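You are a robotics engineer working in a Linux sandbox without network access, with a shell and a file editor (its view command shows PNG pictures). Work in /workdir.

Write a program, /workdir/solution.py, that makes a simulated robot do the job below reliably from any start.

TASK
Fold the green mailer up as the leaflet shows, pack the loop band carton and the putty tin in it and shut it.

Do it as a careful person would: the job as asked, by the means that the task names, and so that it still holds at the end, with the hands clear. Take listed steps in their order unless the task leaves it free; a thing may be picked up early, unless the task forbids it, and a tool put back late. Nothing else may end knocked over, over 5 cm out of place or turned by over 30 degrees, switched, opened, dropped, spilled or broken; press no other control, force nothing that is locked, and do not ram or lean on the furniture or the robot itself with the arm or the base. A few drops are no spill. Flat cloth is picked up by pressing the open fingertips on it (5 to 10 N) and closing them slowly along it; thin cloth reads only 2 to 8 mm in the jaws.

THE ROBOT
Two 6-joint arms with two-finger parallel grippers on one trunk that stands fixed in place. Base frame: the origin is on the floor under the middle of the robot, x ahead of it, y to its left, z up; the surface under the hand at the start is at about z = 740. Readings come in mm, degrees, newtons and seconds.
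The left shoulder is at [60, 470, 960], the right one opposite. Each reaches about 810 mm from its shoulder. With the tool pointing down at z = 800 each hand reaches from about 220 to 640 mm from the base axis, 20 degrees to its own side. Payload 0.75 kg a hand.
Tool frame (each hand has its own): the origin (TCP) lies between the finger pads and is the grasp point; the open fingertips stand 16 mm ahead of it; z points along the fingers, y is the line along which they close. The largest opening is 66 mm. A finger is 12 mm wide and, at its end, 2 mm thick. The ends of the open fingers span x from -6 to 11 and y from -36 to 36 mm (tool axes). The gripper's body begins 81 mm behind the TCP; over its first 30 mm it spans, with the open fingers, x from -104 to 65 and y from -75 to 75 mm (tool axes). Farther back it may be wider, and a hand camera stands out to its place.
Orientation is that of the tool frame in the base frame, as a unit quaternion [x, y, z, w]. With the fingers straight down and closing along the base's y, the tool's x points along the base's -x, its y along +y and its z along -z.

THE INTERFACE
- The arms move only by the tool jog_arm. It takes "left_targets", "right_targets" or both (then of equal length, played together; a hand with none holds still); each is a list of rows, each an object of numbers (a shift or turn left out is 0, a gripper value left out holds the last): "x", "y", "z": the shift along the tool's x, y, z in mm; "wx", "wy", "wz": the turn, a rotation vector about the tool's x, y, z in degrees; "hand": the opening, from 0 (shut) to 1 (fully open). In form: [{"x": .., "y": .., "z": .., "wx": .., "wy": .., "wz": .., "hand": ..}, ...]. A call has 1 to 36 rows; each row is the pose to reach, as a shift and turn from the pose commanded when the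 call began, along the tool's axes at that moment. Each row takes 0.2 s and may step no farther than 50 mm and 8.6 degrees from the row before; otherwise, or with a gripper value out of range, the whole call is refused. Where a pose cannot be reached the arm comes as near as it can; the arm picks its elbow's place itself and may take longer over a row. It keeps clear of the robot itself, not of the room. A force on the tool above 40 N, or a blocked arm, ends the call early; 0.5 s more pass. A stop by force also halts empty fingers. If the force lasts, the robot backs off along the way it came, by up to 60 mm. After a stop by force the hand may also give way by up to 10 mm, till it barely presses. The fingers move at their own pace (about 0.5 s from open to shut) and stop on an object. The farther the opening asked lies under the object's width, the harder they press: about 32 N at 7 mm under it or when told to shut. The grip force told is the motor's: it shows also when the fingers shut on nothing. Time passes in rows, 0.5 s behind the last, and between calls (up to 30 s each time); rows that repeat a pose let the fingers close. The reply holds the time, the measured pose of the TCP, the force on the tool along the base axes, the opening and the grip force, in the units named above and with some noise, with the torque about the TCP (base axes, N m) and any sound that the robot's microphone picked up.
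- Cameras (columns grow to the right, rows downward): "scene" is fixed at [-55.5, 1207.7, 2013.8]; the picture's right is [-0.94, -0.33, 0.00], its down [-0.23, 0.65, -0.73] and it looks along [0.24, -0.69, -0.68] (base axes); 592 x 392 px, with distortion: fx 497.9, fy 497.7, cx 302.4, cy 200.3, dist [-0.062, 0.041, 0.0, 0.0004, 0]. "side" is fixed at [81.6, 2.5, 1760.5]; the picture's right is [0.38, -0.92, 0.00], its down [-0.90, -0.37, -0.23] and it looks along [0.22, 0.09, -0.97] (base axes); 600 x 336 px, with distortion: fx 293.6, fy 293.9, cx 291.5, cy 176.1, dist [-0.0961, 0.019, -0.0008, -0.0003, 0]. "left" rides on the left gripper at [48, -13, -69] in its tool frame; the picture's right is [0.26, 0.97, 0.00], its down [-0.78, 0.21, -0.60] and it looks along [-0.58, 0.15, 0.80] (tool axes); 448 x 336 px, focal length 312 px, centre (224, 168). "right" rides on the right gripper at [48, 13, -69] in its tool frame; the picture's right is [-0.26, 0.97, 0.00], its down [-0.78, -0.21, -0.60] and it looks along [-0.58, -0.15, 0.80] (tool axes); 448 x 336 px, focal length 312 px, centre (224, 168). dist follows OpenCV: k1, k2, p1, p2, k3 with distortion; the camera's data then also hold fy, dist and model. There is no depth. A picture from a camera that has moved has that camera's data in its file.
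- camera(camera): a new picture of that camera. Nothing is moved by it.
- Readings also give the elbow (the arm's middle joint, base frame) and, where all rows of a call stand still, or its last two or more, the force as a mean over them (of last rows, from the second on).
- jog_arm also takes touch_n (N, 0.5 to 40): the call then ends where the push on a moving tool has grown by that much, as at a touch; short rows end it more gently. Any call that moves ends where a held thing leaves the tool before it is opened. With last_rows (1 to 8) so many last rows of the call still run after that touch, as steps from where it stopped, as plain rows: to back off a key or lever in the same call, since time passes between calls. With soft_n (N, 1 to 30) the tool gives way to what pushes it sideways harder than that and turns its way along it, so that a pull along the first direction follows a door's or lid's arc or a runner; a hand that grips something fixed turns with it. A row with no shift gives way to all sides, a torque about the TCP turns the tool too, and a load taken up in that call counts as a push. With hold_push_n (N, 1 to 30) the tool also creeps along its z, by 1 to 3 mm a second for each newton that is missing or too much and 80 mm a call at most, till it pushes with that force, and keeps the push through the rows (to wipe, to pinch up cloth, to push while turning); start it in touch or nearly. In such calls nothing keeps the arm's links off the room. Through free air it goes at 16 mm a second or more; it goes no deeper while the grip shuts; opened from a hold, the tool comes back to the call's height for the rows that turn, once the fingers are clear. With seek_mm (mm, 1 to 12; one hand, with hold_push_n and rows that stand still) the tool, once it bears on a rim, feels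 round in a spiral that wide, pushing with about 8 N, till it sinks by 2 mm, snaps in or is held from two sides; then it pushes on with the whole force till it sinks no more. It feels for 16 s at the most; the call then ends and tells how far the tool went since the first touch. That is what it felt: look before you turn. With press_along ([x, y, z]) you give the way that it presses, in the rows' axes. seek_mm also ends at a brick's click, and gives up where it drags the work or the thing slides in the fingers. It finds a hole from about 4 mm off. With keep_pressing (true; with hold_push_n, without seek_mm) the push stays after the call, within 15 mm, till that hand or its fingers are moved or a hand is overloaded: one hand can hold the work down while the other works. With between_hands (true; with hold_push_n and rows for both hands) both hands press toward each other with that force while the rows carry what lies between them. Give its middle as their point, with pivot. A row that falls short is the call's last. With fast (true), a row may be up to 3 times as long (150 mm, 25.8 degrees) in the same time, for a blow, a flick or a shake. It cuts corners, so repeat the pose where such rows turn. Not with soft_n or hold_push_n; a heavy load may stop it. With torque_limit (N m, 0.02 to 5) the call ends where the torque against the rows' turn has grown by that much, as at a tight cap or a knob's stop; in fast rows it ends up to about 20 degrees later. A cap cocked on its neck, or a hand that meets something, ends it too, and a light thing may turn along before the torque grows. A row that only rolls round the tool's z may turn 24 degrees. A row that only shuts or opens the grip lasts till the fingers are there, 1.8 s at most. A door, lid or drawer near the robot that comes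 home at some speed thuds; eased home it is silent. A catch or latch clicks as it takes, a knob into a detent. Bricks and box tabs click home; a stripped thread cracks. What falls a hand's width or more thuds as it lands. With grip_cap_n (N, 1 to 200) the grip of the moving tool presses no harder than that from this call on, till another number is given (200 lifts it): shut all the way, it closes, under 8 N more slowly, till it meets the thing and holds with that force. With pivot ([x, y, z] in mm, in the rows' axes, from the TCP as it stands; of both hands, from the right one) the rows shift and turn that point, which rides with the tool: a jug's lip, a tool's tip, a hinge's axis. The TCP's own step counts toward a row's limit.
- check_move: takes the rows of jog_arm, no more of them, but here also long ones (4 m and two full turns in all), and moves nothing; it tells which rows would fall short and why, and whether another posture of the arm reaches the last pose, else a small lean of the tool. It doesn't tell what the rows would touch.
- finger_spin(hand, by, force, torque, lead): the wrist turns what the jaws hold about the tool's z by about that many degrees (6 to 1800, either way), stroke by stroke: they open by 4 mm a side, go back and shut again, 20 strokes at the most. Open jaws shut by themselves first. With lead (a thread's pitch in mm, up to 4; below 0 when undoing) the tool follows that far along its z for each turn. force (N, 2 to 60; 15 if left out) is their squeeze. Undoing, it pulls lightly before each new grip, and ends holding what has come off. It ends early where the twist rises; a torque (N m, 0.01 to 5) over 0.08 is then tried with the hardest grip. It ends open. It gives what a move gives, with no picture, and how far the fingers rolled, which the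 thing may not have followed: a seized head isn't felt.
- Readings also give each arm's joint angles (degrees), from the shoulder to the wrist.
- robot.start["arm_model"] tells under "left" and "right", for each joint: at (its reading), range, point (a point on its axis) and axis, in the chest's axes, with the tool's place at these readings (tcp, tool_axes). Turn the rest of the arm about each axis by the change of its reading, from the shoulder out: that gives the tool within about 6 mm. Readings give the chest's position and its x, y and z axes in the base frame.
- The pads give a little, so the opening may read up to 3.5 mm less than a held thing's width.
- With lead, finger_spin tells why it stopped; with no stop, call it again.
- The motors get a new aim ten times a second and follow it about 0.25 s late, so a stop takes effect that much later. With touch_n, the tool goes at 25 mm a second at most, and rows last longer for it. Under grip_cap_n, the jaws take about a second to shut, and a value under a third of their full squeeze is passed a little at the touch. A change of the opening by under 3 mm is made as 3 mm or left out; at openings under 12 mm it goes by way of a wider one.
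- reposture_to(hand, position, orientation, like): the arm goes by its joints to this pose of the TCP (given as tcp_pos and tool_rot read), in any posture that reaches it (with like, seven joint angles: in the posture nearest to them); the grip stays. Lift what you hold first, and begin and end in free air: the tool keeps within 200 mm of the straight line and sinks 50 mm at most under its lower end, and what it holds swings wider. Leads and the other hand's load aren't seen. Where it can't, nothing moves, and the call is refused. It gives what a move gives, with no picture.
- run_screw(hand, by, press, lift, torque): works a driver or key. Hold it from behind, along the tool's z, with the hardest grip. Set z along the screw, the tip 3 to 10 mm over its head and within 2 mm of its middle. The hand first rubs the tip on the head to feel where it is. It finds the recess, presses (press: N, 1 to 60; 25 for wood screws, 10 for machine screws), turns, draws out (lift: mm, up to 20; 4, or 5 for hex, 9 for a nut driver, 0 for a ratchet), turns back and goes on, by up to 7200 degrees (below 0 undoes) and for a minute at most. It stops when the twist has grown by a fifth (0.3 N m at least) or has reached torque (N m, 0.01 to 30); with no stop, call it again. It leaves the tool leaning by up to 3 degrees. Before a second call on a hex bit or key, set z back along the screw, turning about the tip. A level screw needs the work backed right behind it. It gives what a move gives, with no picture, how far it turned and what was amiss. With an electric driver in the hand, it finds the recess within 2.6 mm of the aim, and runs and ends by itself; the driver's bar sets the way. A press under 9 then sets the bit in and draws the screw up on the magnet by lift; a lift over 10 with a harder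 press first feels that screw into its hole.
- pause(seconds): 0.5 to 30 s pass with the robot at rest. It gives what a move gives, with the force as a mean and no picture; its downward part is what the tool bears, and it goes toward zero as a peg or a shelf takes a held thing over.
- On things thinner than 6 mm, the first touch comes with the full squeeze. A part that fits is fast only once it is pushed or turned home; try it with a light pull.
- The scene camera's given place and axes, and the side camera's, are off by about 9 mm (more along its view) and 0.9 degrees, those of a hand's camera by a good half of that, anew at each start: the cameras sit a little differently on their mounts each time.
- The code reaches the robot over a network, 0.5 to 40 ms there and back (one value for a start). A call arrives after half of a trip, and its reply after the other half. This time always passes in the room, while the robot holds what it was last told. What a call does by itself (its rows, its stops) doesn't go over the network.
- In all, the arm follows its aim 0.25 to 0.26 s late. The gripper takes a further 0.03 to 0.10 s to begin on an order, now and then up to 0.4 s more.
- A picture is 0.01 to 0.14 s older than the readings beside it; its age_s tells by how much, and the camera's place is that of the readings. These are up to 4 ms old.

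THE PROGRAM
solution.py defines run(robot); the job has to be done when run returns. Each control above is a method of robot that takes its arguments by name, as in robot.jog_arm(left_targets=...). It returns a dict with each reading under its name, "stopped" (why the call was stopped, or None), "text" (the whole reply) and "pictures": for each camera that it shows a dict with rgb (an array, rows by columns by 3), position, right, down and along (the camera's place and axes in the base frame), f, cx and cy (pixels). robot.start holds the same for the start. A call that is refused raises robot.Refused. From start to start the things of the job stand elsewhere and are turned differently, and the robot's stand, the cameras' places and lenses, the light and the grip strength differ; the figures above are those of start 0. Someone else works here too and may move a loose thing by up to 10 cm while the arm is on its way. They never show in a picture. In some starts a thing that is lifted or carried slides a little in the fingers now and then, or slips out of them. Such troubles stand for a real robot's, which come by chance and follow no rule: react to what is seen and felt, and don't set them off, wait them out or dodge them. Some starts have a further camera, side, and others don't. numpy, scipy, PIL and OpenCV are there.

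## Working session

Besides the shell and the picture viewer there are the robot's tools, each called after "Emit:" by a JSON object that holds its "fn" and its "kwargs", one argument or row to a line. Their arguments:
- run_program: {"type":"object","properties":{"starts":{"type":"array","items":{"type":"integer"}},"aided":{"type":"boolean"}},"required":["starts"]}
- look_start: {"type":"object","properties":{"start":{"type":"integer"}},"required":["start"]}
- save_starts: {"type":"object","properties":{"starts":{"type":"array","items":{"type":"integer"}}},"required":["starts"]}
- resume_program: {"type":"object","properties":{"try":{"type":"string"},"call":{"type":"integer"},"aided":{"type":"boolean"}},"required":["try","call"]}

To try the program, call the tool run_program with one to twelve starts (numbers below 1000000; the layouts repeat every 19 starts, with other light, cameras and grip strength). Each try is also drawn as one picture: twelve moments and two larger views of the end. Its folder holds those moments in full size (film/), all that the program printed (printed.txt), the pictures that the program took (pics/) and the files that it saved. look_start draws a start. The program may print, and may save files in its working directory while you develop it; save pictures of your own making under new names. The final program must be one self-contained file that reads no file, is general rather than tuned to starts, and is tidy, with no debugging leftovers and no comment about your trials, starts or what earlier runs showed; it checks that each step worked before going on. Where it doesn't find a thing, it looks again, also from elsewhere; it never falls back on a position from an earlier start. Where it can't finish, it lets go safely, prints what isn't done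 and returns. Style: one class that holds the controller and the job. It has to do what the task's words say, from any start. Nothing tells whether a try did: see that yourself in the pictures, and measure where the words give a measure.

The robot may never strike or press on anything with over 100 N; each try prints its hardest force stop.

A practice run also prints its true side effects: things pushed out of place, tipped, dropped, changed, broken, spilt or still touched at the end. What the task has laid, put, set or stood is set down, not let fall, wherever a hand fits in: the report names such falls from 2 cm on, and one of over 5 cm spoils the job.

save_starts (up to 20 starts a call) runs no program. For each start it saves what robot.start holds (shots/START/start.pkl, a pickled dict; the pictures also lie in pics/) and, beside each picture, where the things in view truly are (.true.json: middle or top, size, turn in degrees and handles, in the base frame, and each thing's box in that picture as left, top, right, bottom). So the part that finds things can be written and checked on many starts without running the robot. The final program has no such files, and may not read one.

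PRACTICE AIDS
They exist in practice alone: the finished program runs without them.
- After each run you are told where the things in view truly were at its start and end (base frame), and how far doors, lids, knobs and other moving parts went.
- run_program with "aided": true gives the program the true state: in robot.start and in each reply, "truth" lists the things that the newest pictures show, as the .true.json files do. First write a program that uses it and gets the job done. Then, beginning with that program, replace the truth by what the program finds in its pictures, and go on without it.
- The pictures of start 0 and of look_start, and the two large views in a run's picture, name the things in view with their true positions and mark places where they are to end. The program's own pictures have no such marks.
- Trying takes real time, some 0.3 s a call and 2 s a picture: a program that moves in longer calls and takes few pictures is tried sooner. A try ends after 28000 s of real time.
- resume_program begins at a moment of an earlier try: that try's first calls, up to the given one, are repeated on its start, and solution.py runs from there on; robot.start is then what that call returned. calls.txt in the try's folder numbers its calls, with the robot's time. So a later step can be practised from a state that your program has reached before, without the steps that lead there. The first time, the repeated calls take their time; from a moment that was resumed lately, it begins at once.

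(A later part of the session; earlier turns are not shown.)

```bash
cd /workdir; cat src/a_head.py src/b_arm.py
```

```text
"""Folds the green mailer, packs the carton and the tin in it and shuts it.

Lengths are in mm, forces in N. Mailer frame: origin under the middle of the floor, u toward the
lid, v to the left, w up. The pose of a hand is the point between its fingertips and its tool axes.
"""
from collections import namedtuple

import cv2
import numpy as np
from scipy import ndimage
from scipy.optimize import least_squares
from scipy.spatial.transform import Rotation

HANDS = ('left', 'right')
SIDE = {'left': 1, 'right': -1}
OTHER = {'left': 'right', 'right': 'left'}
TABLE, TABLE_FRICTION = 740.0, 0.35
X, Y, Z = np.eye(3)

# The arms: lengths, ranges, and how far the soft joints (degrees) yield to a torque (N m).
UPPER_ARM, FOREARM, HAND_LENGTH = np.array([60.0, 0.0, 300.0]), 300.0, 199.7
JOINT_MIN = np.radians([-175, -104, 2, -175, -105, -175])
JOINT_MAX = np.radians([175, 70, 178, 175, 126, 175])
JOINT_SAG = np.array([0.0, 0.14, 0.21, 0.4, 0.35, 0.5])
JOINT_GIVE = np.array([0.72, 0.18, 0.21, 0.8, 0.45, 0.8])
JOINT_BIAS = np.array([-0.06, 0.05, 0.0, 0.04, 0.17, 0.0])
JOINT_DRAG = np.array([0.12, 0.25, 0.33, 0.13, 0.19, 0.13])
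TIP = np.array([3.9, 0.0, 16.0])
OPENING = 66.0
FINGER_LINES = np.array([[(-9.67, 35.24, -10), (-1.05, 33, 16)], [(-1.05, 33, 16), (8.91, 33, 16)],
                         [(8.91, 34.67, 16), (14.49, 45.26, -10)]])

HAND_PARTS = np.array([[(-22, -75, -111), (22, 75, -81)], [(25, -32, -105), (68, 32, -60)],
                       [(-104, -32, -155), (-45, 32, -95)], [(-38, -38, -235), (38, 38, -111)]], float)
HAND_HULL = np.array([(x, y, z) for part in HAND_PARTS for x in part[:, 0] for y in part[:, 1] for z in part[:, 2]])
STAND_FRONT, STAND_TOP = 175.0, 835.0

# Views of the flat blank: u, v of the spot looked at, distance, tilt, heading and roll of the hand.
SURVEY_VIEWS = [(70, 20, 380, 0, 0, 0), (40, 110, 300, -10, 0, 60), (0, 170, 240, 0, 0, 95), (30, 140, 240, 25, 50, -10),
                (120, 60, 300, 20, 0, 10), (60, 40, 260, 15, 0, -60), (60, 140, 220, 20, -50, 40),
                (90, 120, 190, -10, 0, -20)]

# The left half of the flat blank's outline.
CARD = 3.0
HALF_OUTLINE = [
    (-113, 0), (-116.2, 8.5), (-124.1, 11.2), (-124.1, 95), (-122.1, 95), (-120, 127.1), (-106.2, 152),
    (-67.5, 152), (-65, 149), (-65, 95), (-61.7, 98.3), (-62.6, 161.3), (-58.5, 161.3), (-55.4, 228.5),
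    (-45, 228.5), (-43, 229.7), (-22, 229.7), (-20, 228.5), (20, 228.5), (22, 229.7), (43, 229.7),
    (45, 228.5), (55.4, 228.5), (58.5, 161.3), (62.6, 161.3), (61.7, 98.3), (65, 95), (65, 149),
    (67.5, 152), (106.2, 152), (120, 127.1), (122.1, 95), (124.1, 95), (124.1, 87.2), (127.5, 87.2),
    (129.5, 98.4), (138.5, 112.3), (153.3, 125.7), (177.4, 140.7), (218.6, 140.7), (237.5, 87.2),
    (244.5, 87.4), (244.5, 82.2), (281.4, 82.2), (290, 79.4), (297.1, 73.2), (301, 63.4), (301, 0)]
OUTLINE = np.array(HALF_OUTLINE + [(u, -v) for u, v in HALF_OUTLINE[-2:0:-1]], float)

# The panels: the one that each hangs on, its crease (a point and the way outward) and its outline when flat.
Panel = namedtuple('Panel', 'parent crease outward outline')
PANELS = {
    'floor': Panel(None, (0, 0), (1, 0), [(-61.5, -98.3), (61.5, -98.3), (61.5, 98.3), (-61.5, 98.3)]),
    'front': Panel('floor', (-61.5, 0), (-1, 0), [
        (-61.5, 95), (-124.1, 95), (-124.1, 11.2), (-116.2, 8.5), (-113, 0), (-116.2, -8.5), (-124.1, -11.2),
        (-124.1, -95), (-61.5, -95)]),
    'back': Panel('floor', (61.5, 0), (1, 0), [(61.5, -95), (124.5, -95), (124.5, 95), (61.5, 95)]),
    'lid': Panel('back', (124.5, 0), (1, 0), [(124.5, -87.2), (244.2, -87.2), (244.2, 87.2), (124.5, 87.2)]),
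    'flap': Panel('lid', (244.2, 0), (1, 0), [
        (244.2, -82.2), (281.4, -82.2), (290, -79.4), (297.1, -73.2), (301, -63.4), (301, 63.4), (297.1, 73.2),
        (290, 79.4), (281.4, 82.2), (244.2, 82.2)])}
for _hand in HANDS:
    for _name, _parent, _v, _outline in (
            ('front ear', 'front', 95, [(-65, 95), (-65, 149), (-67.5, 152), (-106.2, 152), (-120, 127.1), (-122.1, 95)]),
            ('back ear', 'back', 95, [(122.1, 95), (120, 127.1), (106.2, 152), (67.5, 152), (65, 149), (65, 95)]),
            ('wall', 'floor', 98.3, [(61.7, 98.3), (62.6, 161.3), (-62.6, 161.3), (-61.7, 98.3)]),
            ('rim', _hand + ' wall', 161.3, [(58.5, 161.3), (58.2, 168.2), (-58.2, 168.2), (-58.5, 161.3)]),
            ('lining', _hand + ' rim', 168.2, [(58.2, 168.2), (55.4, 228.5), (-55.4, 228.5), (-58.2, 168.2)]),
            ('wing', 'lid', 87.2, [(237.5, 87.2), (218.6, 140.7), (177.4, 140.7), (153.3, 125.7), (138.5, 112.3),
                                   (129.5, 98.4), (127.5, 87.2)])):
        PANELS[f'{_hand} {_name}'] = Panel(_parent, (0, SIDE[_hand] * _v), (0, SIDE[_hand]),
                                           [(u, SIDE[_hand] * v) for u, v in _outline[::SIDE[_hand]]])

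BOUNDS = np.array([[(*np.min(p.outline, 0), 0), (*np.max(p.outline, 0), CARD)] for p in PANELS.values()])

# The blank in cells of a quarter of a millimetre: 2 on its green face, 1 on its cut edge.
SHEET_CORNER = np.array([-130.0, -235.0])
SHEET = cv2.fillPoly(np.zeros((1880, 1750), np.uint8), [np.int32(np.round(4 * (OUTLINE - SHEET_CORNER)))], 1)
SHEET += cv2.erode(SHEET, np.ones((5, 5), np.uint8))

Pose = namedtuple('Pose', 'p R gap push', defaults=(None, (0.0, 0.0, 0.0)))


class Failed(Exception):
    """A step that cannot be finished."""


def unit(v):
    v = np.asarray(v, float)
    return v / np.linalg.norm(v)


def sin(degrees):
    return np.sin(np.radians(degrees))


def cos(degrees):
    return np.cos(np.radians(degrees))


def turn(rotvec):
    """The matrix of a rotation vector given in degrees."""
    return cv2.Rodrigues(np.radians(np.asarray(rotvec, float)))[0]


def rotvec(R):
    return Rotation.from_matrix(R).as_rotvec(degrees=True)


def tool_axes(fingers, back):
    """Tool axes from the way the fingers point and, roughly, the side that the camera is on."""
    z = unit(fingers)
    x = unit(back - z * (z @ back))
    return np.column_stack([x, np.cross(z, x), z])


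def folded(name, angles):
    """The turn and the shift that take a panel from the flat blank to its place at these crease angles."""
    panel = PANELS[name]
    if panel.parent is None:
        return np.eye(3), np.zeros(3)
    R, shift = folded(panel.parent, angles)
    fold = turn(angles.get(name, 0.0) * np.array([panel.outward[1], -panel.outward[0], 0]))
    crease = np.array([*panel.crease, CARD / 2])
    return R @ fold, shift + R @ (crease - fold @ crease)


def about_y(a):
    c, s = np.cos(a), np.sin(a)
    return np.array([[c, 0, s], [0, 1, 0], [-s, 0, c]])


def about_z(a):
    c, s = np.cos(a), np.sin(a)
    return np.array([[c, -s, 0], [s, c, 0], [0, 0, 1]])


def shoulder(hand):
    return np.array([60.0, 470.0 * SIDE[hand], 960.0])


def forward(hand, q):
    """TCP, tool axes, joint axes and a point on each axis, for the joint angles q (radians)."""
    side, base = SIDE[hand], shoulder(hand)
    waist = about_z(-side * q[0])
    upper = waist @ about_y(q[1])
    fore = upper @ about_y(q[2])
    rolled = fore @ about_z(-side * q[3])
    R = rolled @ about_y(q[4]) @ about_z(-side * q[5])
    elbow = base + upper @ UPPER_ARM
    wrist = elbow + fore[:, 2] * FOREARM
    axes = np.array([-side * Z, waist[:, 1], waist[:, 1], -side * fore[:, 2], rolled[:, 1], -side * R[:, 2]])
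    return wrist + R[:, 2] * HAND_LENGTH, R, axes, np.array([base, base, elbow, wrist, wrist, wrist])


def inverse(hand, p, R):
    """The joint angles for a pose of the TCP, with elbow up and wrist down; None if out of reach."""
    side, wrist = SIDE[hand], p - R[:, 2] * HAND_LENGTH - shoulder(hand)
    upper, kink = np.linalg.norm(UPPER_ARM), np.arctan2(UPPER_ARM[0], UPPER_ARM[2])
    stretch = (wrist @ wrist - upper ** 2 - FOREARM ** 2) / (2 * upper * FOREARM)
    if abs(stretch) > 1:
        return None
    bend, heading = np.arccos(stretch), np.arctan2(wrist[1], wrist[0])
    lift = (np.arctan2(np.hypot(*wrist[:2]), wrist[2])
            - np.arctan2(FOREARM * np.sin(bend), upper + FOREARM * np.cos(bend)))
    M = (about_z(heading) @ about_y(lift + bend)).T @ R
    return np.array([-side * heading, lift - kink, bend + kink, -side * np.arctan2(M[1, 2], M[0, 2]),
                     np.arccos(np.clip(M[2, 2], -1, 1)), -side * np.arctan2(M[2, 1], -M[2, 0])])


def project(picture, place, axes, points):
    """The pixels of points, for a camera at place with the axes right, down and along as columns."""
    d = (points - place) @ axes
    x, y = np.moveaxis(d[..., :2] / np.maximum(d[..., 2:], 1.0), -1, 0)
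    if 'dist' in picture:
        k1, k2, p1, p2, k3 = picture['dist']
        r = np.minimum(x * x + y * y, 3)
        gain = 1 + k1 * r + k2 * r * r + k3 * r ** 3
        x, y = x * gain + 2 * p1 * x * y + p2 * (r + 2 * x * x), y * gain + p1 * (r + 2 * y * y) + 2 * p2 * x * y
    return np.stack([picture['f'] * x + picture['cx'], picture.get('fy', picture['f']) * y + picture['cy']], -1)


def rays_of(picture, axes, pixels):
    """The unit directions in which a camera sees these pixels."""
    lens = np.array([[picture['f'], 0, picture['cx']], [0, picture.get('fy', picture['f']), picture['cy']], [0, 0, 1]])
    flat = cv2.undistortPoints(np.reshape(pixels, (-1, 1, 2)).astype(float), lens, np.array(picture.get('dist', [0.0] * 5)))
    rays = np.column_stack([flat[:, 0], np.ones(len(flat))]) @ axes.T
    return rays / np.linalg.norm(rays, axis=1)[:, None]


def camera_pose(picture):
    U, _, V = np.linalg.svd(np.array([picture['right'], picture['down'], picture['along']], float).T)
    return np.array(picture['position'], float), U @ V


def sample(image, pixels, outside=0.0):
    return ndimage.map_coordinates(image, [pixels[..., 1], pixels[..., 0]], order=1, cval=outside)


def chroma(rgb):
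    return rgb.astype(np.float32) @ np.float32([-0.5, 1, -0.5])


def greenness(rgb):
    f = cv2.GaussianBlur(rgb.astype(np.float32), (0, 0), 0.7)
    return (f[..., 1] - np.maximum(f[..., 0], f[..., 2] - 2)) / (f.mean(-1) + 12)


def edge_points(polygon, step):
    """Points along a polygon's sides and the direction of the side at each."""
    points, ways = [], []
    for a, b in zip(polygon, np.roll(polygon, -1, 0)):
        length = np.linalg.norm(b - a)
        if length >= 6:
            n = max(1, int((length - 4) / step))
            points.append(a + ((2 + (np.arange(n) + 0.5) / n * (length - 4)) / length)[:, None] * (b - a))
            ways.append(np.tile((b - a) / length, (n, 1)))
    return np.vstack(points), np.vstack(ways)


BORDERS = np.array([(k, *point, w, *way, 0) for k, panel in enumerate(PANELS.values())
                    for point, way in zip(*edge_points(np.array(panel.outline, float), 4.0)) for w in (0, CARD)])


def shaped(angles):
    """The turns and the shifts of all panels at these crease angles."""
    return tuple(map(np.array, zip(*(folded(name, angles) for name in PANELS))))


def borders(shape, which=slice(None), along=0.0):
    """Points on the borders of the panels' faces, in the mailer's frame."""
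    rows = BORDERS[which]
    turns, shifts = (a[rows[:, 0].astype(int)] for a in shape)
    return np.einsum('nij,nj->ni', turns, rows[:, 1:4] + along * rows[:, 4:]) + shifts


def cast(shape, place, rays):
    """For each ray: how far off it meets the card, and whether on a green face rather than a cut edge."""
    turns, shifts = shape
    starts, ways = np.einsum('pji,pj->pi', turns, place - shifts), (rays @ turns + 1e-9).astype(np.float32)
    a, b = ((BOUNDS[:, k] - starts).astype(np.float32)[:, None] / ways for k in (0, 1))
    near, far = np.minimum(a, b).max(-1), np.maximum(a, b).min(-1)
    panel, ray = np.nonzero((near < far) & (near > 0))
    reach = near[panel, ray, None] + (far - near)[panel, ray, None] * np.linspace(0, 1, 5)
    cells = np.int32(4 * (starts[panel, None, :2] + reach[..., None] * ways[panel, ray, None, :2] - SHEET_CORNER) + 0.5)
    sheet = SHEET[cells[..., 1], cells[..., 0]]
    reach = np.where(sheet > 0, reach, np.inf).min(1)
    order = np.argsort(-reach)
    depth, green = np.full(len(rays), np.inf), np.zeros(len(rays), bool)
    depth[ray[order]], green[ray[order]] = reach[order], sheet[order, 0] == 2
    return depth, green


def edge_normals(picture, camera, points, ways, outward):
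    """Pixels of edge points and the unit normals of the edges there, on the side of outward."""
    pixels = project(picture, *camera, points)
    along = project(picture, *camera, points + 0.5 * ways) - pixels
    normals = np.column_stack([-along[:, 1], along[:, 0]])
    normals *= np.sign((normals * (project(picture, *camera, points + 0.5 * outward) - pixels)).sum(1))[:, None]
    return pixels, normals / (np.linalg.norm(normals, axis=1)[:, None] + 1e-9)


def half_level(image, pixels, normals):
    """How far along the normals a nearby fall of the image lies, and how high it is."""
    profile = sample(image, pixels[:, None] + np.arange(-4, 4.1, 0.5)[:, None] * normals[:, None])
    high, low = profile[:, :3].mean(1), profile[:, -3:].mean(1)
    return 0.5 * ((profile[:, 2:-2] - low[:, None]) / (high - low + 1e-6)[:, None]).sum(1) - 3.25, high - low


class MailerPacker:
    """The controller of both arms and the job."""

    def __init__(self, robot):
        self.robot = robot
        self.reading = robot.start
        self.command = {}
        self.drift = {hand: np.zeros(6) for hand in HANDS}
        self.aim = {}
        self.errors = {hand: np.zeros(18) for hand in HANDS}
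        self.mount = {}
        self.clear_view = {}
        self.sightings = []
        self.box = None
        self.angles = dict.fromkeys(list(PANELS)[1:], 0.0)
        for hand in HANDS:
            place, axes = camera_pose(robot.start['pictures'][hand])
            p, R = forward(hand, self.joints(hand))[:2]
            self.mount[hand] = R.T @ (place - p), R.T @ axes
            self.aim[hand] = self.pose(hand)

    # ---------------------------------------------------------------- where the hands truly are

    def joints(self, hand):
        R = Rotation.from_quat(self.reading[hand + '_tool_rot']).as_matrix()
        q = inverse(hand, np.array(self.reading[hand + '_tcp_pos'], float), R)
        return q if q is not None else np.radians(np.delete(self.reading[hand + '_joint angles'], 2))

    def true_tool(self, hand, q, errors=None):
        """The TCP and tool axes at the joint readings q, with the arm's errors taken out.

        errors: six joint offsets, shift and turn of the arm's base, shift and turn of its camera.
        """
        e = self.errors[hand] if errors is None else errors
        p, R = forward(hand, q + np.radians(e[:6]))[:2]
        lean = turn(e[9:12])
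        return shoulder(hand) + e[6:9] + lean @ (p - shoulder(hand)), lean @ R

    def true_camera(self, hand, q, errors=None):
        e = self.errors[hand] if errors is None else errors
        p, R = self.true_tool(hand, q, e)
        place, axes = self.mount[hand]
        return p + R @ (place + e[12:15]), R @ turn(e[15:18]) @ axes

    def pose(self, hand):
        p, R = self.true_tool(hand, self.joints(hand))
        return Pose(p + R @ TIP, R, self.reading[hand + '_gripper_width'])

    def joints_for(self, hand, pose):
        """The joint readings at which the hand truly has this pose; None if it cannot."""
        e = self.errors[hand]
        back = turn(-e[9:12])
        q = inverse(hand, shoulder(hand) + back @ (pose.p - pose.R @ TIP - shoulder(hand) - e[6:9]), back @ pose.R)
        if q is None:
            return None
        q = q - np.radians(e[:6])
        return q if (q > JOINT_MIN + 0.03).all() and (q < JOINT_MAX - 0.03).all() and q[2] > 0.3 else None

    @staticmethod
    def room(pose):
        """How far the hand's body is from the table and from the stand that the arms are on."""
        body = pose.p + (HAND_HULL - TIP) @ pose.R.T
        points = np.vstack([body, (body + pose.p) / 2, pose.p])
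        return min(body[:, 2].min() - TABLE, np.maximum(points[:, 0] - STAND_FRONT, points[:, 2] - STAND_TOP).min())

    # ---------------------------------------------------------------- moving

    @staticmethod
    def loads(hand, q, push):
        """The joint torques (N m) that bear the arm's weight, and those that make the push."""
        p, R, axes, points = forward(hand, q)
        masses = ((0.8, points[1:3].mean(0), 2), (0.75, points[2:4].mean(0), 3),
                  (0.9, points[3] + R @ [-15, 0, 75], 6))
        weight = np.zeros(6)
        for mass, centre, n in masses:
            weight[:n] += 9.81e-3 * mass * np.cross(axes, centre - points)[:n, 2]
        return weight, 1e-3 * np.cross(axes, p + R @ TIP - points) @ np.asarray(push, float)

    def motor_pose(self, hand, q, push, drift):
        """What to command so that the soft, dragging joints come to rest at q."""
        weight, work = self.loads(hand, q, push)
        drag = JOINT_DRAG + np.array([0, 0.07 * abs(weight[1]), 0, 0, 0, 0])
        return forward(hand, q + np.radians(JOINT_BIAS + JOINT_SAG * weight + JOINT_GIVE * work + drag * drift))[:2]

    def anchor(self, hand):
        """Commands the present pose anew, so that later shifts start from a known command."""
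        here = self.pose(hand)
        self.drift[hand] = np.zeros(6)
        p, R = self.motor_pose(hand, self.joints(hand), here.push, 0.0)
        self.reading = self.robot.reposture_to(hand=hand, position=p.tolist(),
                                               orientation=Rotation.from_matrix(R).as_quat().tolist())
        self.command[hand], self.aim[hand] = (p, R), here._replace(gap=self.aim[hand].gap)

    def steps(self, paths, speed, spin):
        """Both hands' paths cut into rows; a path that is shorter waits at its end."""
        rows = {hand: [] for hand in paths}
        last = {hand: self.aim[hand] for hand in paths}
        for k in range(max(map(len, paths.values()))):
            goals = {hand: path[min(k, len(path) - 1)] for hand, path in paths.items()}
            turns = {hand: rotvec(last[hand].R.T @ goal.R) for hand, goal in goals.items()}
            n = max(max(np.linalg.norm(goal.p - last[hand].p) / speed, np.linalg.norm(turns[hand]) / spin)
                    for hand, goal in goals.items())
            n = max(1, int(np.ceil(5 * n - 1e-6)))
            for hand, goal in goals.items():
                a = last[hand]
                gap = a.gap if goal.gap is None else goal.gap
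                for t in np.arange(1, n + 1) / n:
                    rows[hand].append(Pose(a.p + t * (goal.p - a.p), a.R @ turn(t * turns[hand]),
                                           a.gap + t * (gap - a.gap),
                                           (1 - t) * np.asarray(a.push) + t * np.asarray(goal.push)))
                last[hand] = rows[hand][-1]
        return rows

    def move(self, speed=150.0, spin=33.0, rest=0, **paths):
        """Takes the hands along straight pieces through lists of poses (mm/s, degrees/s)."""
        paths = {hand: [path] if isinstance(path, Pose) else list(path) for hand, path in paths.items()}
        rows = self.steps(paths, speed, spin)
        plan = {}
        for hand in rows:
            plan[hand] = self.motor_rows(hand, rows[hand] + rows[hand][-1:] * rest)
        count = len(next(iter(plan.values())))
        for first in range(0, count, 36):
            if not self.play({hand: plan[hand][first:first + 36] for hand in plan}):
                return False
        return True

    def motor_rows(self, hand, poses):
        drift, rows = self.drift[hand], []
        q = self.joints_for(hand, self.aim[hand])
        q = self.joints(hand) if q is None else q
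        for pose in poses:
            before, q = q, self.joints_for(hand, pose)
            if q is None:
                raise Failed(f'the {hand} hand cannot reach {np.round(pose.p).tolist()}')
            drift = np.clip(drift + np.degrees(q - before) / 0.15, -1, 1)
            rows.append((pose, drift, self.motor_pose(hand, q, pose.push, drift)))
        return rows

    def play(self, plan):
        """One call of jog_arm; tells whether it ran to its end."""
        targets = {}
        for hand, rows in plan.items():
            p0, R0 = self.command[hand]
            targets[hand + '_targets'] = [
                dict(zip(('x', 'y', 'z', 'wx', 'wy', 'wz', 'hand'),
                         map(float, [*R0.T @ (p - p0), *rotvec(R0.T @ R), np.clip(pose.gap / OPENING, 0, 1)])))
                for pose, _, (p, R) in rows]
        self.reading = self.robot.jog_arm(**targets)
        whole = not self.reading['stopped'] and 'out of reach' not in self.reading['text']
        for hand, rows in plan.items():
            self.aim[hand], self.drift[hand], self.command[hand] = rows[-1]
            if not whole:
                self.anchor(hand)
        return whole

    def swing(self, **goals):
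        """Takes the hands to their goals through free air, joint by joint."""
        paths = {}
        for hand, goal in goals.items():
            a, b = self.joints(hand), self.joints_for(hand, goal)
            if b is None:
                raise Failed(f'the {hand} hand cannot reach {np.round(goal.p).tolist()}')
            low = min(self.aim[hand].p[2], goal.p[2])
            paths[hand] = []
            for t in np.linspace(0, 1, 7)[1:-1]:
                p, R = self.true_tool(hand, a + t * (b - a))
                p = p + R @ TIP
                paths[hand].append(Pose(np.append(p[:2], max(p[2], low)), R, goal.gap))
            paths[hand].append(goal)
        return self.move(speed=190.0, spin=35.0, rest=1, **paths)

    # ---------------------------------------------------------------- the mailer's frame

    def at(self, u, v, w):
        return np.array([*self.box[:2], TABLE]) + self.way(u, v, w)

    def way(self, u, v, w):
        return about_z(np.radians(self.box[2])) @ np.array([u, v, w], float)

    def local(self, p):
        return about_z(-np.radians(self.box[2])) @ (p - np.array([*self.box[:2], TABLE]))


    def on(self, name, point, angles):
        """Where a point of the flat blank is when the creases stand at these angles."""
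        R, shift = folded(name, angles)
        return self.at(*R @ np.array(point, float) + shift)
```

```bash
cd /workdir; cat src/c_calib.py src/c_see.py
```

```text
    # ---------------------------------------------------------------- finding the flat blank

    def look(self, hand):
        picture = dict(self.robot.camera(camera=hand)['pictures'][hand], hand=hand, q=self.joints(hand))
        picture['green'], picture['chroma'] = greenness(picture['rgb']), chroma(picture['rgb'])
        return picture

    def find_blank(self, views):
        """Place and heading of the flat blank from (picture, camera) pairs, and how well it fits."""
        cell = 4.0
        xs, ys = np.arange(-150, 800, cell), np.arange(-700, 700, cell)
        grid = np.stack([*np.meshgrid(xs, ys), np.full((len(ys), len(xs)), TABLE + CARD)], -1)
        votes = np.zeros(grid.shape[:2], np.float32)
        for picture, camera in views:
            green, light = greenness(picture['rgb']), picture['rgb'].mean(-1)
            card = green > 0.1
            level = np.median(light[card]) if card.sum() > 200 else 80.0
            vote = card.astype(np.float32) - (~card & (light > 1.15 * level))
            votes += sample(vote, project(picture, *camera, grid)) * ((grid - camera[0]) @ camera[1][:, 2] > 50)
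        votes, best = np.clip(votes, -1, 1), (0.0, None)
        for heading in np.arange(-60, 61, 2.0):
            shape = np.zeros((171, 171), np.uint8)
            corners = OUTLINE @ about_z(np.radians(heading))[:2, :2].T / cell + 85
            cv2.fillPoly(shape, [np.int32(np.round(corners * 8))], 1, shift=3)
            template = 2.0 * shape - cv2.dilate(shape, np.ones((11, 11), np.uint8))
            score = cv2.matchTemplate(votes, template.astype(np.float32), cv2.TM_CCORR) / np.abs(template).sum()
            row, column = np.unravel_index(score.argmax(), score.shape)
            if score.max() > best[0]:
                best = score.max(), np.array([xs[column + 85], ys[row + 85], heading])
        return best[1], best[0]

    def trace_outline(self, picture, ranges):
        """Fits a hand camera's pose to the flat blank's outline; gives the edge points found."""
        points, ways = (np.column_stack([a, np.zeros(len(a))]) for a in edge_points(OUTLINE, 3.0))
        points, outward = points + CARD * Z, np.cross(Z, ways)
        green = picture['green'] / max(0.15, np.median(picture['green'][picture['green'] > 0.1]))
        usable = self.clear_view[picture['hand']].astype(np.float32)
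        place, axes = self.true_camera(picture['hand'], picture['q'])
        place, axes = self.local(place), about_z(-np.radians(self.box[2])) @ axes
        pivot, x = place - 100 * axes[:, 2], np.zeros(6)

        def camera(x):
            R = turn(x[3:] / 3.5)
            return pivot + R @ (place - pivot) + x[:3], R @ axes

        for reach in ranges:
            pixels, normals = edge_normals(picture, camera(x), points, ways, outward)
            shifts = np.arange(-reach - 2, reach + 2.1, 0.5)
            line = pixels[:, None] + shifts[:, None] * normals[:, None]
            g, free = sample(green, line), sample(usable, line) > 0.99
            falls = ((g[:, 4:-5] >= 0.5) & (g[:, 5:-4] < 0.5) & (g[:, :-9] > 0.6) & (g[:, 9:] < 0.35)
                     & free[:, :-9] & free[:, 9:])
            shift = shifts[4:-5][np.where(falls, np.abs(shifts[4:-5]), np.inf).argmin(1)] + 0.25
            ahead = (points - camera(x)[0]) @ camera(x)[1][:, 2] > 30
            found = falls.any(1) & ahead
            if reach <= 5:
                fine, height = half_level(picture['chroma'], pixels + shift[:, None] * normals, normals)
                shift, found = shift + fine, found & (height > 8)
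            if found.sum() < 30:
                return None
            seen, edges, normals = points[found], (pixels + shift[:, None] * normals)[found], normals[found]
            fit = least_squares(
                lambda x: np.append(((project(picture, *camera(x), seen) - edges) * normals).sum(1), x * reach / 150),
                x, loss='cauchy', f_scale=max(0.5, reach / 4))
            x = fit.x
        good = np.flatnonzero(np.abs(fit.fun[:-6]) < 1)
        in_view = (sample(usable, pixels) > 0.99) & ahead
        if len(good) < max(40, 0.6 * in_view.sum()):
            return None
        good = good[np.linspace(0, len(good) - 1, 40).astype(int)]
        return dict(picture, points=seen[good], edges=edges[good], normals=normals[good])

    def trace_fingers(self, hand, pictures):
        """Finds the open fingers' outlines, and with them where the camera sits on the hand."""
        backdrop = cv2.GaussianBlur(np.max([p['chroma'] for p in pictures], 0), (0, 0), 0.6)
        dark = np.max([p['rgb'].mean(-1) for p in pictures], 0)
        fingers = (backdrop < 0.35 * np.percentile(backdrop, 70)) & (dark < 0.75 * np.percentile(dark, 90))
        self.clear_view[hand] = ~ndimage.binary_dilation(ndimage.binary_opening(fingers, iterations=2), iterations=4)
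        t = np.linspace(0.2, 0.8, 6)[:, None]
        lines = np.vstack([FINGER_LINES, FINGER_LINES * [1, -1, 1]])
        points = np.vstack([a + t * (b - a) for a, b in lines])
        ways = np.repeat([unit(b - a) for a, b in lines], len(t), 0)
        inward = np.repeat([X, -Z, -X] * 2, len(t), 0)
        place, axes = self.mount[hand]
        picture = pictures[0]
        pixels, normals = edge_normals(picture, (place, axes), points, ways, inward)
        shifts = np.stack(np.meshgrid(*[np.arange(-15, 15.1, 1.0)] * 3), -1).reshape(-1, 1, 3)
        tries = project(picture, place, axes, points - shifts)
        soft = cv2.GaussianBlur(backdrop, (0, 0), 2.0)
        x = shifts[(sample(soft, tries - 3 * normals) - sample(soft, tries + 3 * normals)).sum(1).argmax(), 0]
        for _ in range(4):
            pixels, normals = edge_normals(picture, (place + x, axes), points, ways, inward)
            shift, height = half_level(backdrop, pixels, normals)
            found = height > 8
            edges = pixels + np.clip(shift, -3, 3)[:, None] * normals
            fit = least_squares(lambda x: ((project(picture, place + x, axes, points) - edges) * normals).sum(1)[found],
                                x, loss='soft_l1')
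            x = fit.x
        if found.mean() < 0.7 or np.median(np.abs(fit.fun)) > 0.8:
            return False
        self.errors[hand][12:15] = x
        self.sightings.append(dict(picture, q=None, points=points[found], edges=edges[found], normals=normals[found]))
        return True

    def adjust(self):
        """Fits both arms' errors and the blank's place to all sightings."""
        spread = np.tile([3, 2, 2, 3, 3, 3, 3, 3, 3, 0.5, 0.5, 0.5, 6, 6, 6, 0.3, 0.3, 0.3], 2)

        def misses(x):
            errors, heading = dict(zip(HANDS, x[:36].reshape(2, 18))), about_z(np.radians(x[38]))
            parts = [0.6 * x[:36] / spread]
            for s in self.sightings:
                e, points = errors[s['hand']], s['points']
                if s['q'] is None:
                    place, axes = self.mount[s['hand']]
                    camera = place + e[12:15], turn(e[15:18]) @ axes
                else:
                    camera, points = self.true_camera(s['hand'], s['q'], e), points @ heading.T + [*x[36:38], TABLE]
                parts.append(((project(s, *camera, points) - s['edges']) * s['normals']).sum(1) * 0.5)
            return np.concatenate(parts)

        fit = least_squares(misses, np.concatenate([self.errors['left'], self.errors['right'], self.box]), method='lm')
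        self.errors, self.box = dict(zip(HANDS, fit.x[:36].reshape(2, 18))), fit.x[36:]
        for hand in HANDS:
            self.aim[hand] = self.pose(hand)._replace(gap=self.aim[hand].gap)
        return 2 * np.sqrt(np.mean(fit.fun[36:] ** 2))

    def view_pose(self, hand, spot, distance, tilt, heading, roll):
        """The hand's pose from which its camera sees the spot in the middle of the picture."""
        outward = np.arctan2(*(spot - shoulder(hand))[1::-1]) + np.radians(SIDE[hand] * heading)
        R = about_z(outward) @ turn(-tilt * Y) @ turn(SIDE[hand] * roll * Z) @ tool_axes(-Z, -X)
        place, axes = self.mount[hand]
        return Pose(spot - distance * R @ axes[:, 2] + R @ (TIP - place), R, OPENING)

    def park_pose(self, hand):
        return Pose(np.array([340.0, 400.0 * SIDE[hand], 980.0]), tool_axes(-Z, -X), OPENING)

    def survey(self):
        """Finds the blank and, by looking at it from many sides, the errors of arms and cameras."""
        for hand in HANDS:
            self.anchor(hand)
        self.swing(**{hand: self.park_pose(hand) for hand in HANDS})
        fixed = [self.robot.camera(camera=c)['pictures'][c] for c in self.robot.start['pictures'] if c not in HANDS]
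        self.box, score = self.find_blank([(picture, camera_pose(picture)) for picture in fixed])
        self.note('blank', self.box, score)
        for hand in HANDS:
            pictures = []
            for u, v, distance, *angles in SURVEY_VIEWS:
                for step in (0, 25, 50, 75):
                    spot = self.at(u, SIDE[hand] * v, 0) + step * SIDE[hand] * Y
                    pose = self.view_pose(hand, spot, distance, *angles)
                    pose.p[:] += max(0, 25 - self.room(pose)) * (X + Z) + max(0, TABLE + 60 - pose.p[2]) * Z
                    if self.joints_for(hand, pose) is not None:
                        self.swing(**{hand: pose})
                        pictures.append(self.look(hand))
                        break
            self.swing(**{hand: self.park_pose(hand)})
            self.note('fingers', self.trace_fingers(hand, pictures))
            self.take_in(pictures)

    def take_in(self, pictures):
        """Adds the pictures to the sightings; each that fits makes the others easier to fit."""
        waiting = list(pictures)
        for _ in range(2):
            for picture in list(waiting):
                sighting = self.trace_outline(picture, (45, 30, 20, 12, 8, 5, 3, 3))
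                if sighting:
                    self.sightings.append(sighting)
                    waiting = [p for p in waiting if p is not picture]
                    miss = self.adjust()
                self.note('traced', sighting is not None, sighting and miss)


    # ---------------------------------------------------------------- following the mailer as it is folded

    def camera_on(self, picture, box):
        """A picture's camera in the frame of a mailer that lies at box."""
        place, axes = self.true_camera(picture['hand'], picture['q'])
        back = about_z(-np.radians(box[2]))
        return back @ (place - [*box[:2], TABLE]), back @ axes

    def match_edges(self, picture, box, shape, reach):
        """The card's edges that should show in a picture, and where green ends near each (nan if nowhere)."""
        place, axes = camera = self.camera_on(picture, box)
        points = borders(shape)
        pixels = project(picture, *camera, points)
        which = np.flatnonzero((sample(picture['usable'], pixels) > 0.99) & ((points - place) @ axes[:, 2] > 30))
        if not len(which):
            return which, np.zeros((0, 2)), np.zeros((0, 2)), np.zeros(0)
        points, pixels = points[which], pixels[which]
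        normals = (project(picture, *camera, borders(shape, which, 0.5)) - pixels)[:, ::-1] * [-1, 1]
        normals /= np.linalg.norm(normals, axis=1)[:, None] + 1e-9
        beside = pixels[:, None] + np.array([-2.4, -1.0, 1.0, 2.4])[:, None] * normals[:, None]
        depth, green = (a.reshape(-1, 4) for a in cast(shape, place, rays_of(picture, axes, beside)))
        shows = ((green[:, 0] == green[:, 1]) & (green[:, 1] != green[:, 2]) & (green[:, 2] == green[:, 3])
                 & (np.abs(depth[:, 1:3].min(1) - np.linalg.norm(points - place, axis=1)) < 8))
        which, pixels, normals = which[shows], pixels[shows], (normals * np.where(green[:, :1], 1, -1))[shows]
        shifts = np.arange(-reach - 2, reach + 2.1, 0.5)
        line = pixels[:, None] + shifts[:, None] * normals[:, None]
        g, free = sample(picture['green'], line), sample(picture['usable'], line) > 0.99
        falls = ((g[:, 4:-5] >= 0.45) & (g[:, 5:-4] < 0.45) & (g[:, :-9] > 0.55) & (g[:, 7:-2] < 0.35)
                 & free[:, :-9] & free[:, 9:])
        shift = shifts[4:-5][np.where(falls, np.abs(shifts[4:-5]), np.inf).argmin(1)] + 0.25
        profile = sample(picture['chroma'], pixels[:, None] + (shift[:, None] + np.arange(-2.5, 2.6, 0.5))[..., None] * normals[:, None])
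        slope = np.maximum(-np.diff(profile), 0) ** 2 + 1e-6
        shift += slope @ np.arange(-2.25, 2.3, 0.5) / slope.sum(1)
        return which, pixels, normals, np.where(falls.any(1), shift, np.nan)

    def fit_mailer(self, pictures, box, angles, doubts, ranges=(16, 10, 6, 4, 3)):
        """Fits the mailer's place and the creases named in doubts (degrees) to the edges in the pictures.

        Gives place, angles, the doubt left in each of them, and the share of the edges that were found.
        """
        names = list(doubts)
        start = np.array([*box, *(angles[name] for name in names)], float)
        spread, x = np.array([8, 8, 2.5, *doubts.values()], float), start.copy()
        for reach in ranges:
            states = [x] + [x + 0.1 * step for step in np.eye(len(x))]
            shapes = [shaped({**angles, **dict(zip(names, state[3:]))}) for state in states]
            slopes, misses = [], []
            for picture in pictures:
                which, pixels, normals, shift = self.match_edges(picture, x[:3], shapes[0], reach)
                moved = [project(picture, *self.camera_on(picture, state[:3]), borders(shape, which))
                         for state, shape in zip(states[1:], shapes[1:])]
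                slopes.append(10 * ((np.array(moved) - pixels) * normals).sum(-1).T)
                misses.append(shift)
            slopes, misses = np.vstack(slopes), np.concatenate(misses)
            expected, found = len(misses), ~np.isnan(misses)
            slopes, misses, step = slopes[found], misses[found], np.zeros(len(x))
            for scale in np.geomspace(reach / 2, max(0.6, reach / 8), 8):
                weights = 0.25 / (1 + ((misses - slopes @ step) / scale) ** 2) / max(1.0, scale)
                normal = slopes.T @ (weights[:, None] * slopes) + np.diag(spread ** -2)
                step = np.linalg.solve(normal, slopes.T @ (weights * misses) + (start - x) / spread ** 2)
            x = x + step
        share = (np.abs(misses - slopes @ step) < 1.5).sum() / max(expected, 60)
        left = dict(zip(['x', 'y', 'heading', *names], np.sqrt(np.diag(np.linalg.inv(normal)))))
        return x[:3], {**angles, **dict(zip(names, x[3:]))}, left, share

    def prepared(self, picture, hand, q):
        green = greenness(picture['rgb'])
        level = max(0.15, np.median(green[green > 0.1])) if (green > 0.1).any() else 0.3
        return dict(picture, hand=hand, q=q, green=green / level, chroma=chroma(picture['rgb']),
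                    usable=self.clear_view[hand].astype(np.float32))

    def watch_pose(self, hand):
        return self.view_pose(hand, self.at(0, 50 * SIDE[hand], 20), 350, 5, 0, 0)

    def locate(self, doubts=None, hands=HANDS):
        """Looks at the mailer from where the hands are and renews its place and its crease angles."""
        pictures = []
        for hand in hands:
            picture = self.robot.camera(camera=hand)['pictures'][hand]
            pictures.append(self.prepared(picture, hand, self.joints(hand)))
        doubts = {**{name: 4.0 for name, angle in self.angles.items() if abs(angle) > 3}, **(doubts or {})}
        self.box, self.angles, left, share = self.fit_mailer(pictures, self.box, self.angles, doubts)
        self.located(doubts, left, share)

    def inspect(self, doubts=None):
        self.swing(**{hand: self.watch_pose(hand) for hand in HANDS})
        self.locate(doubts)
```

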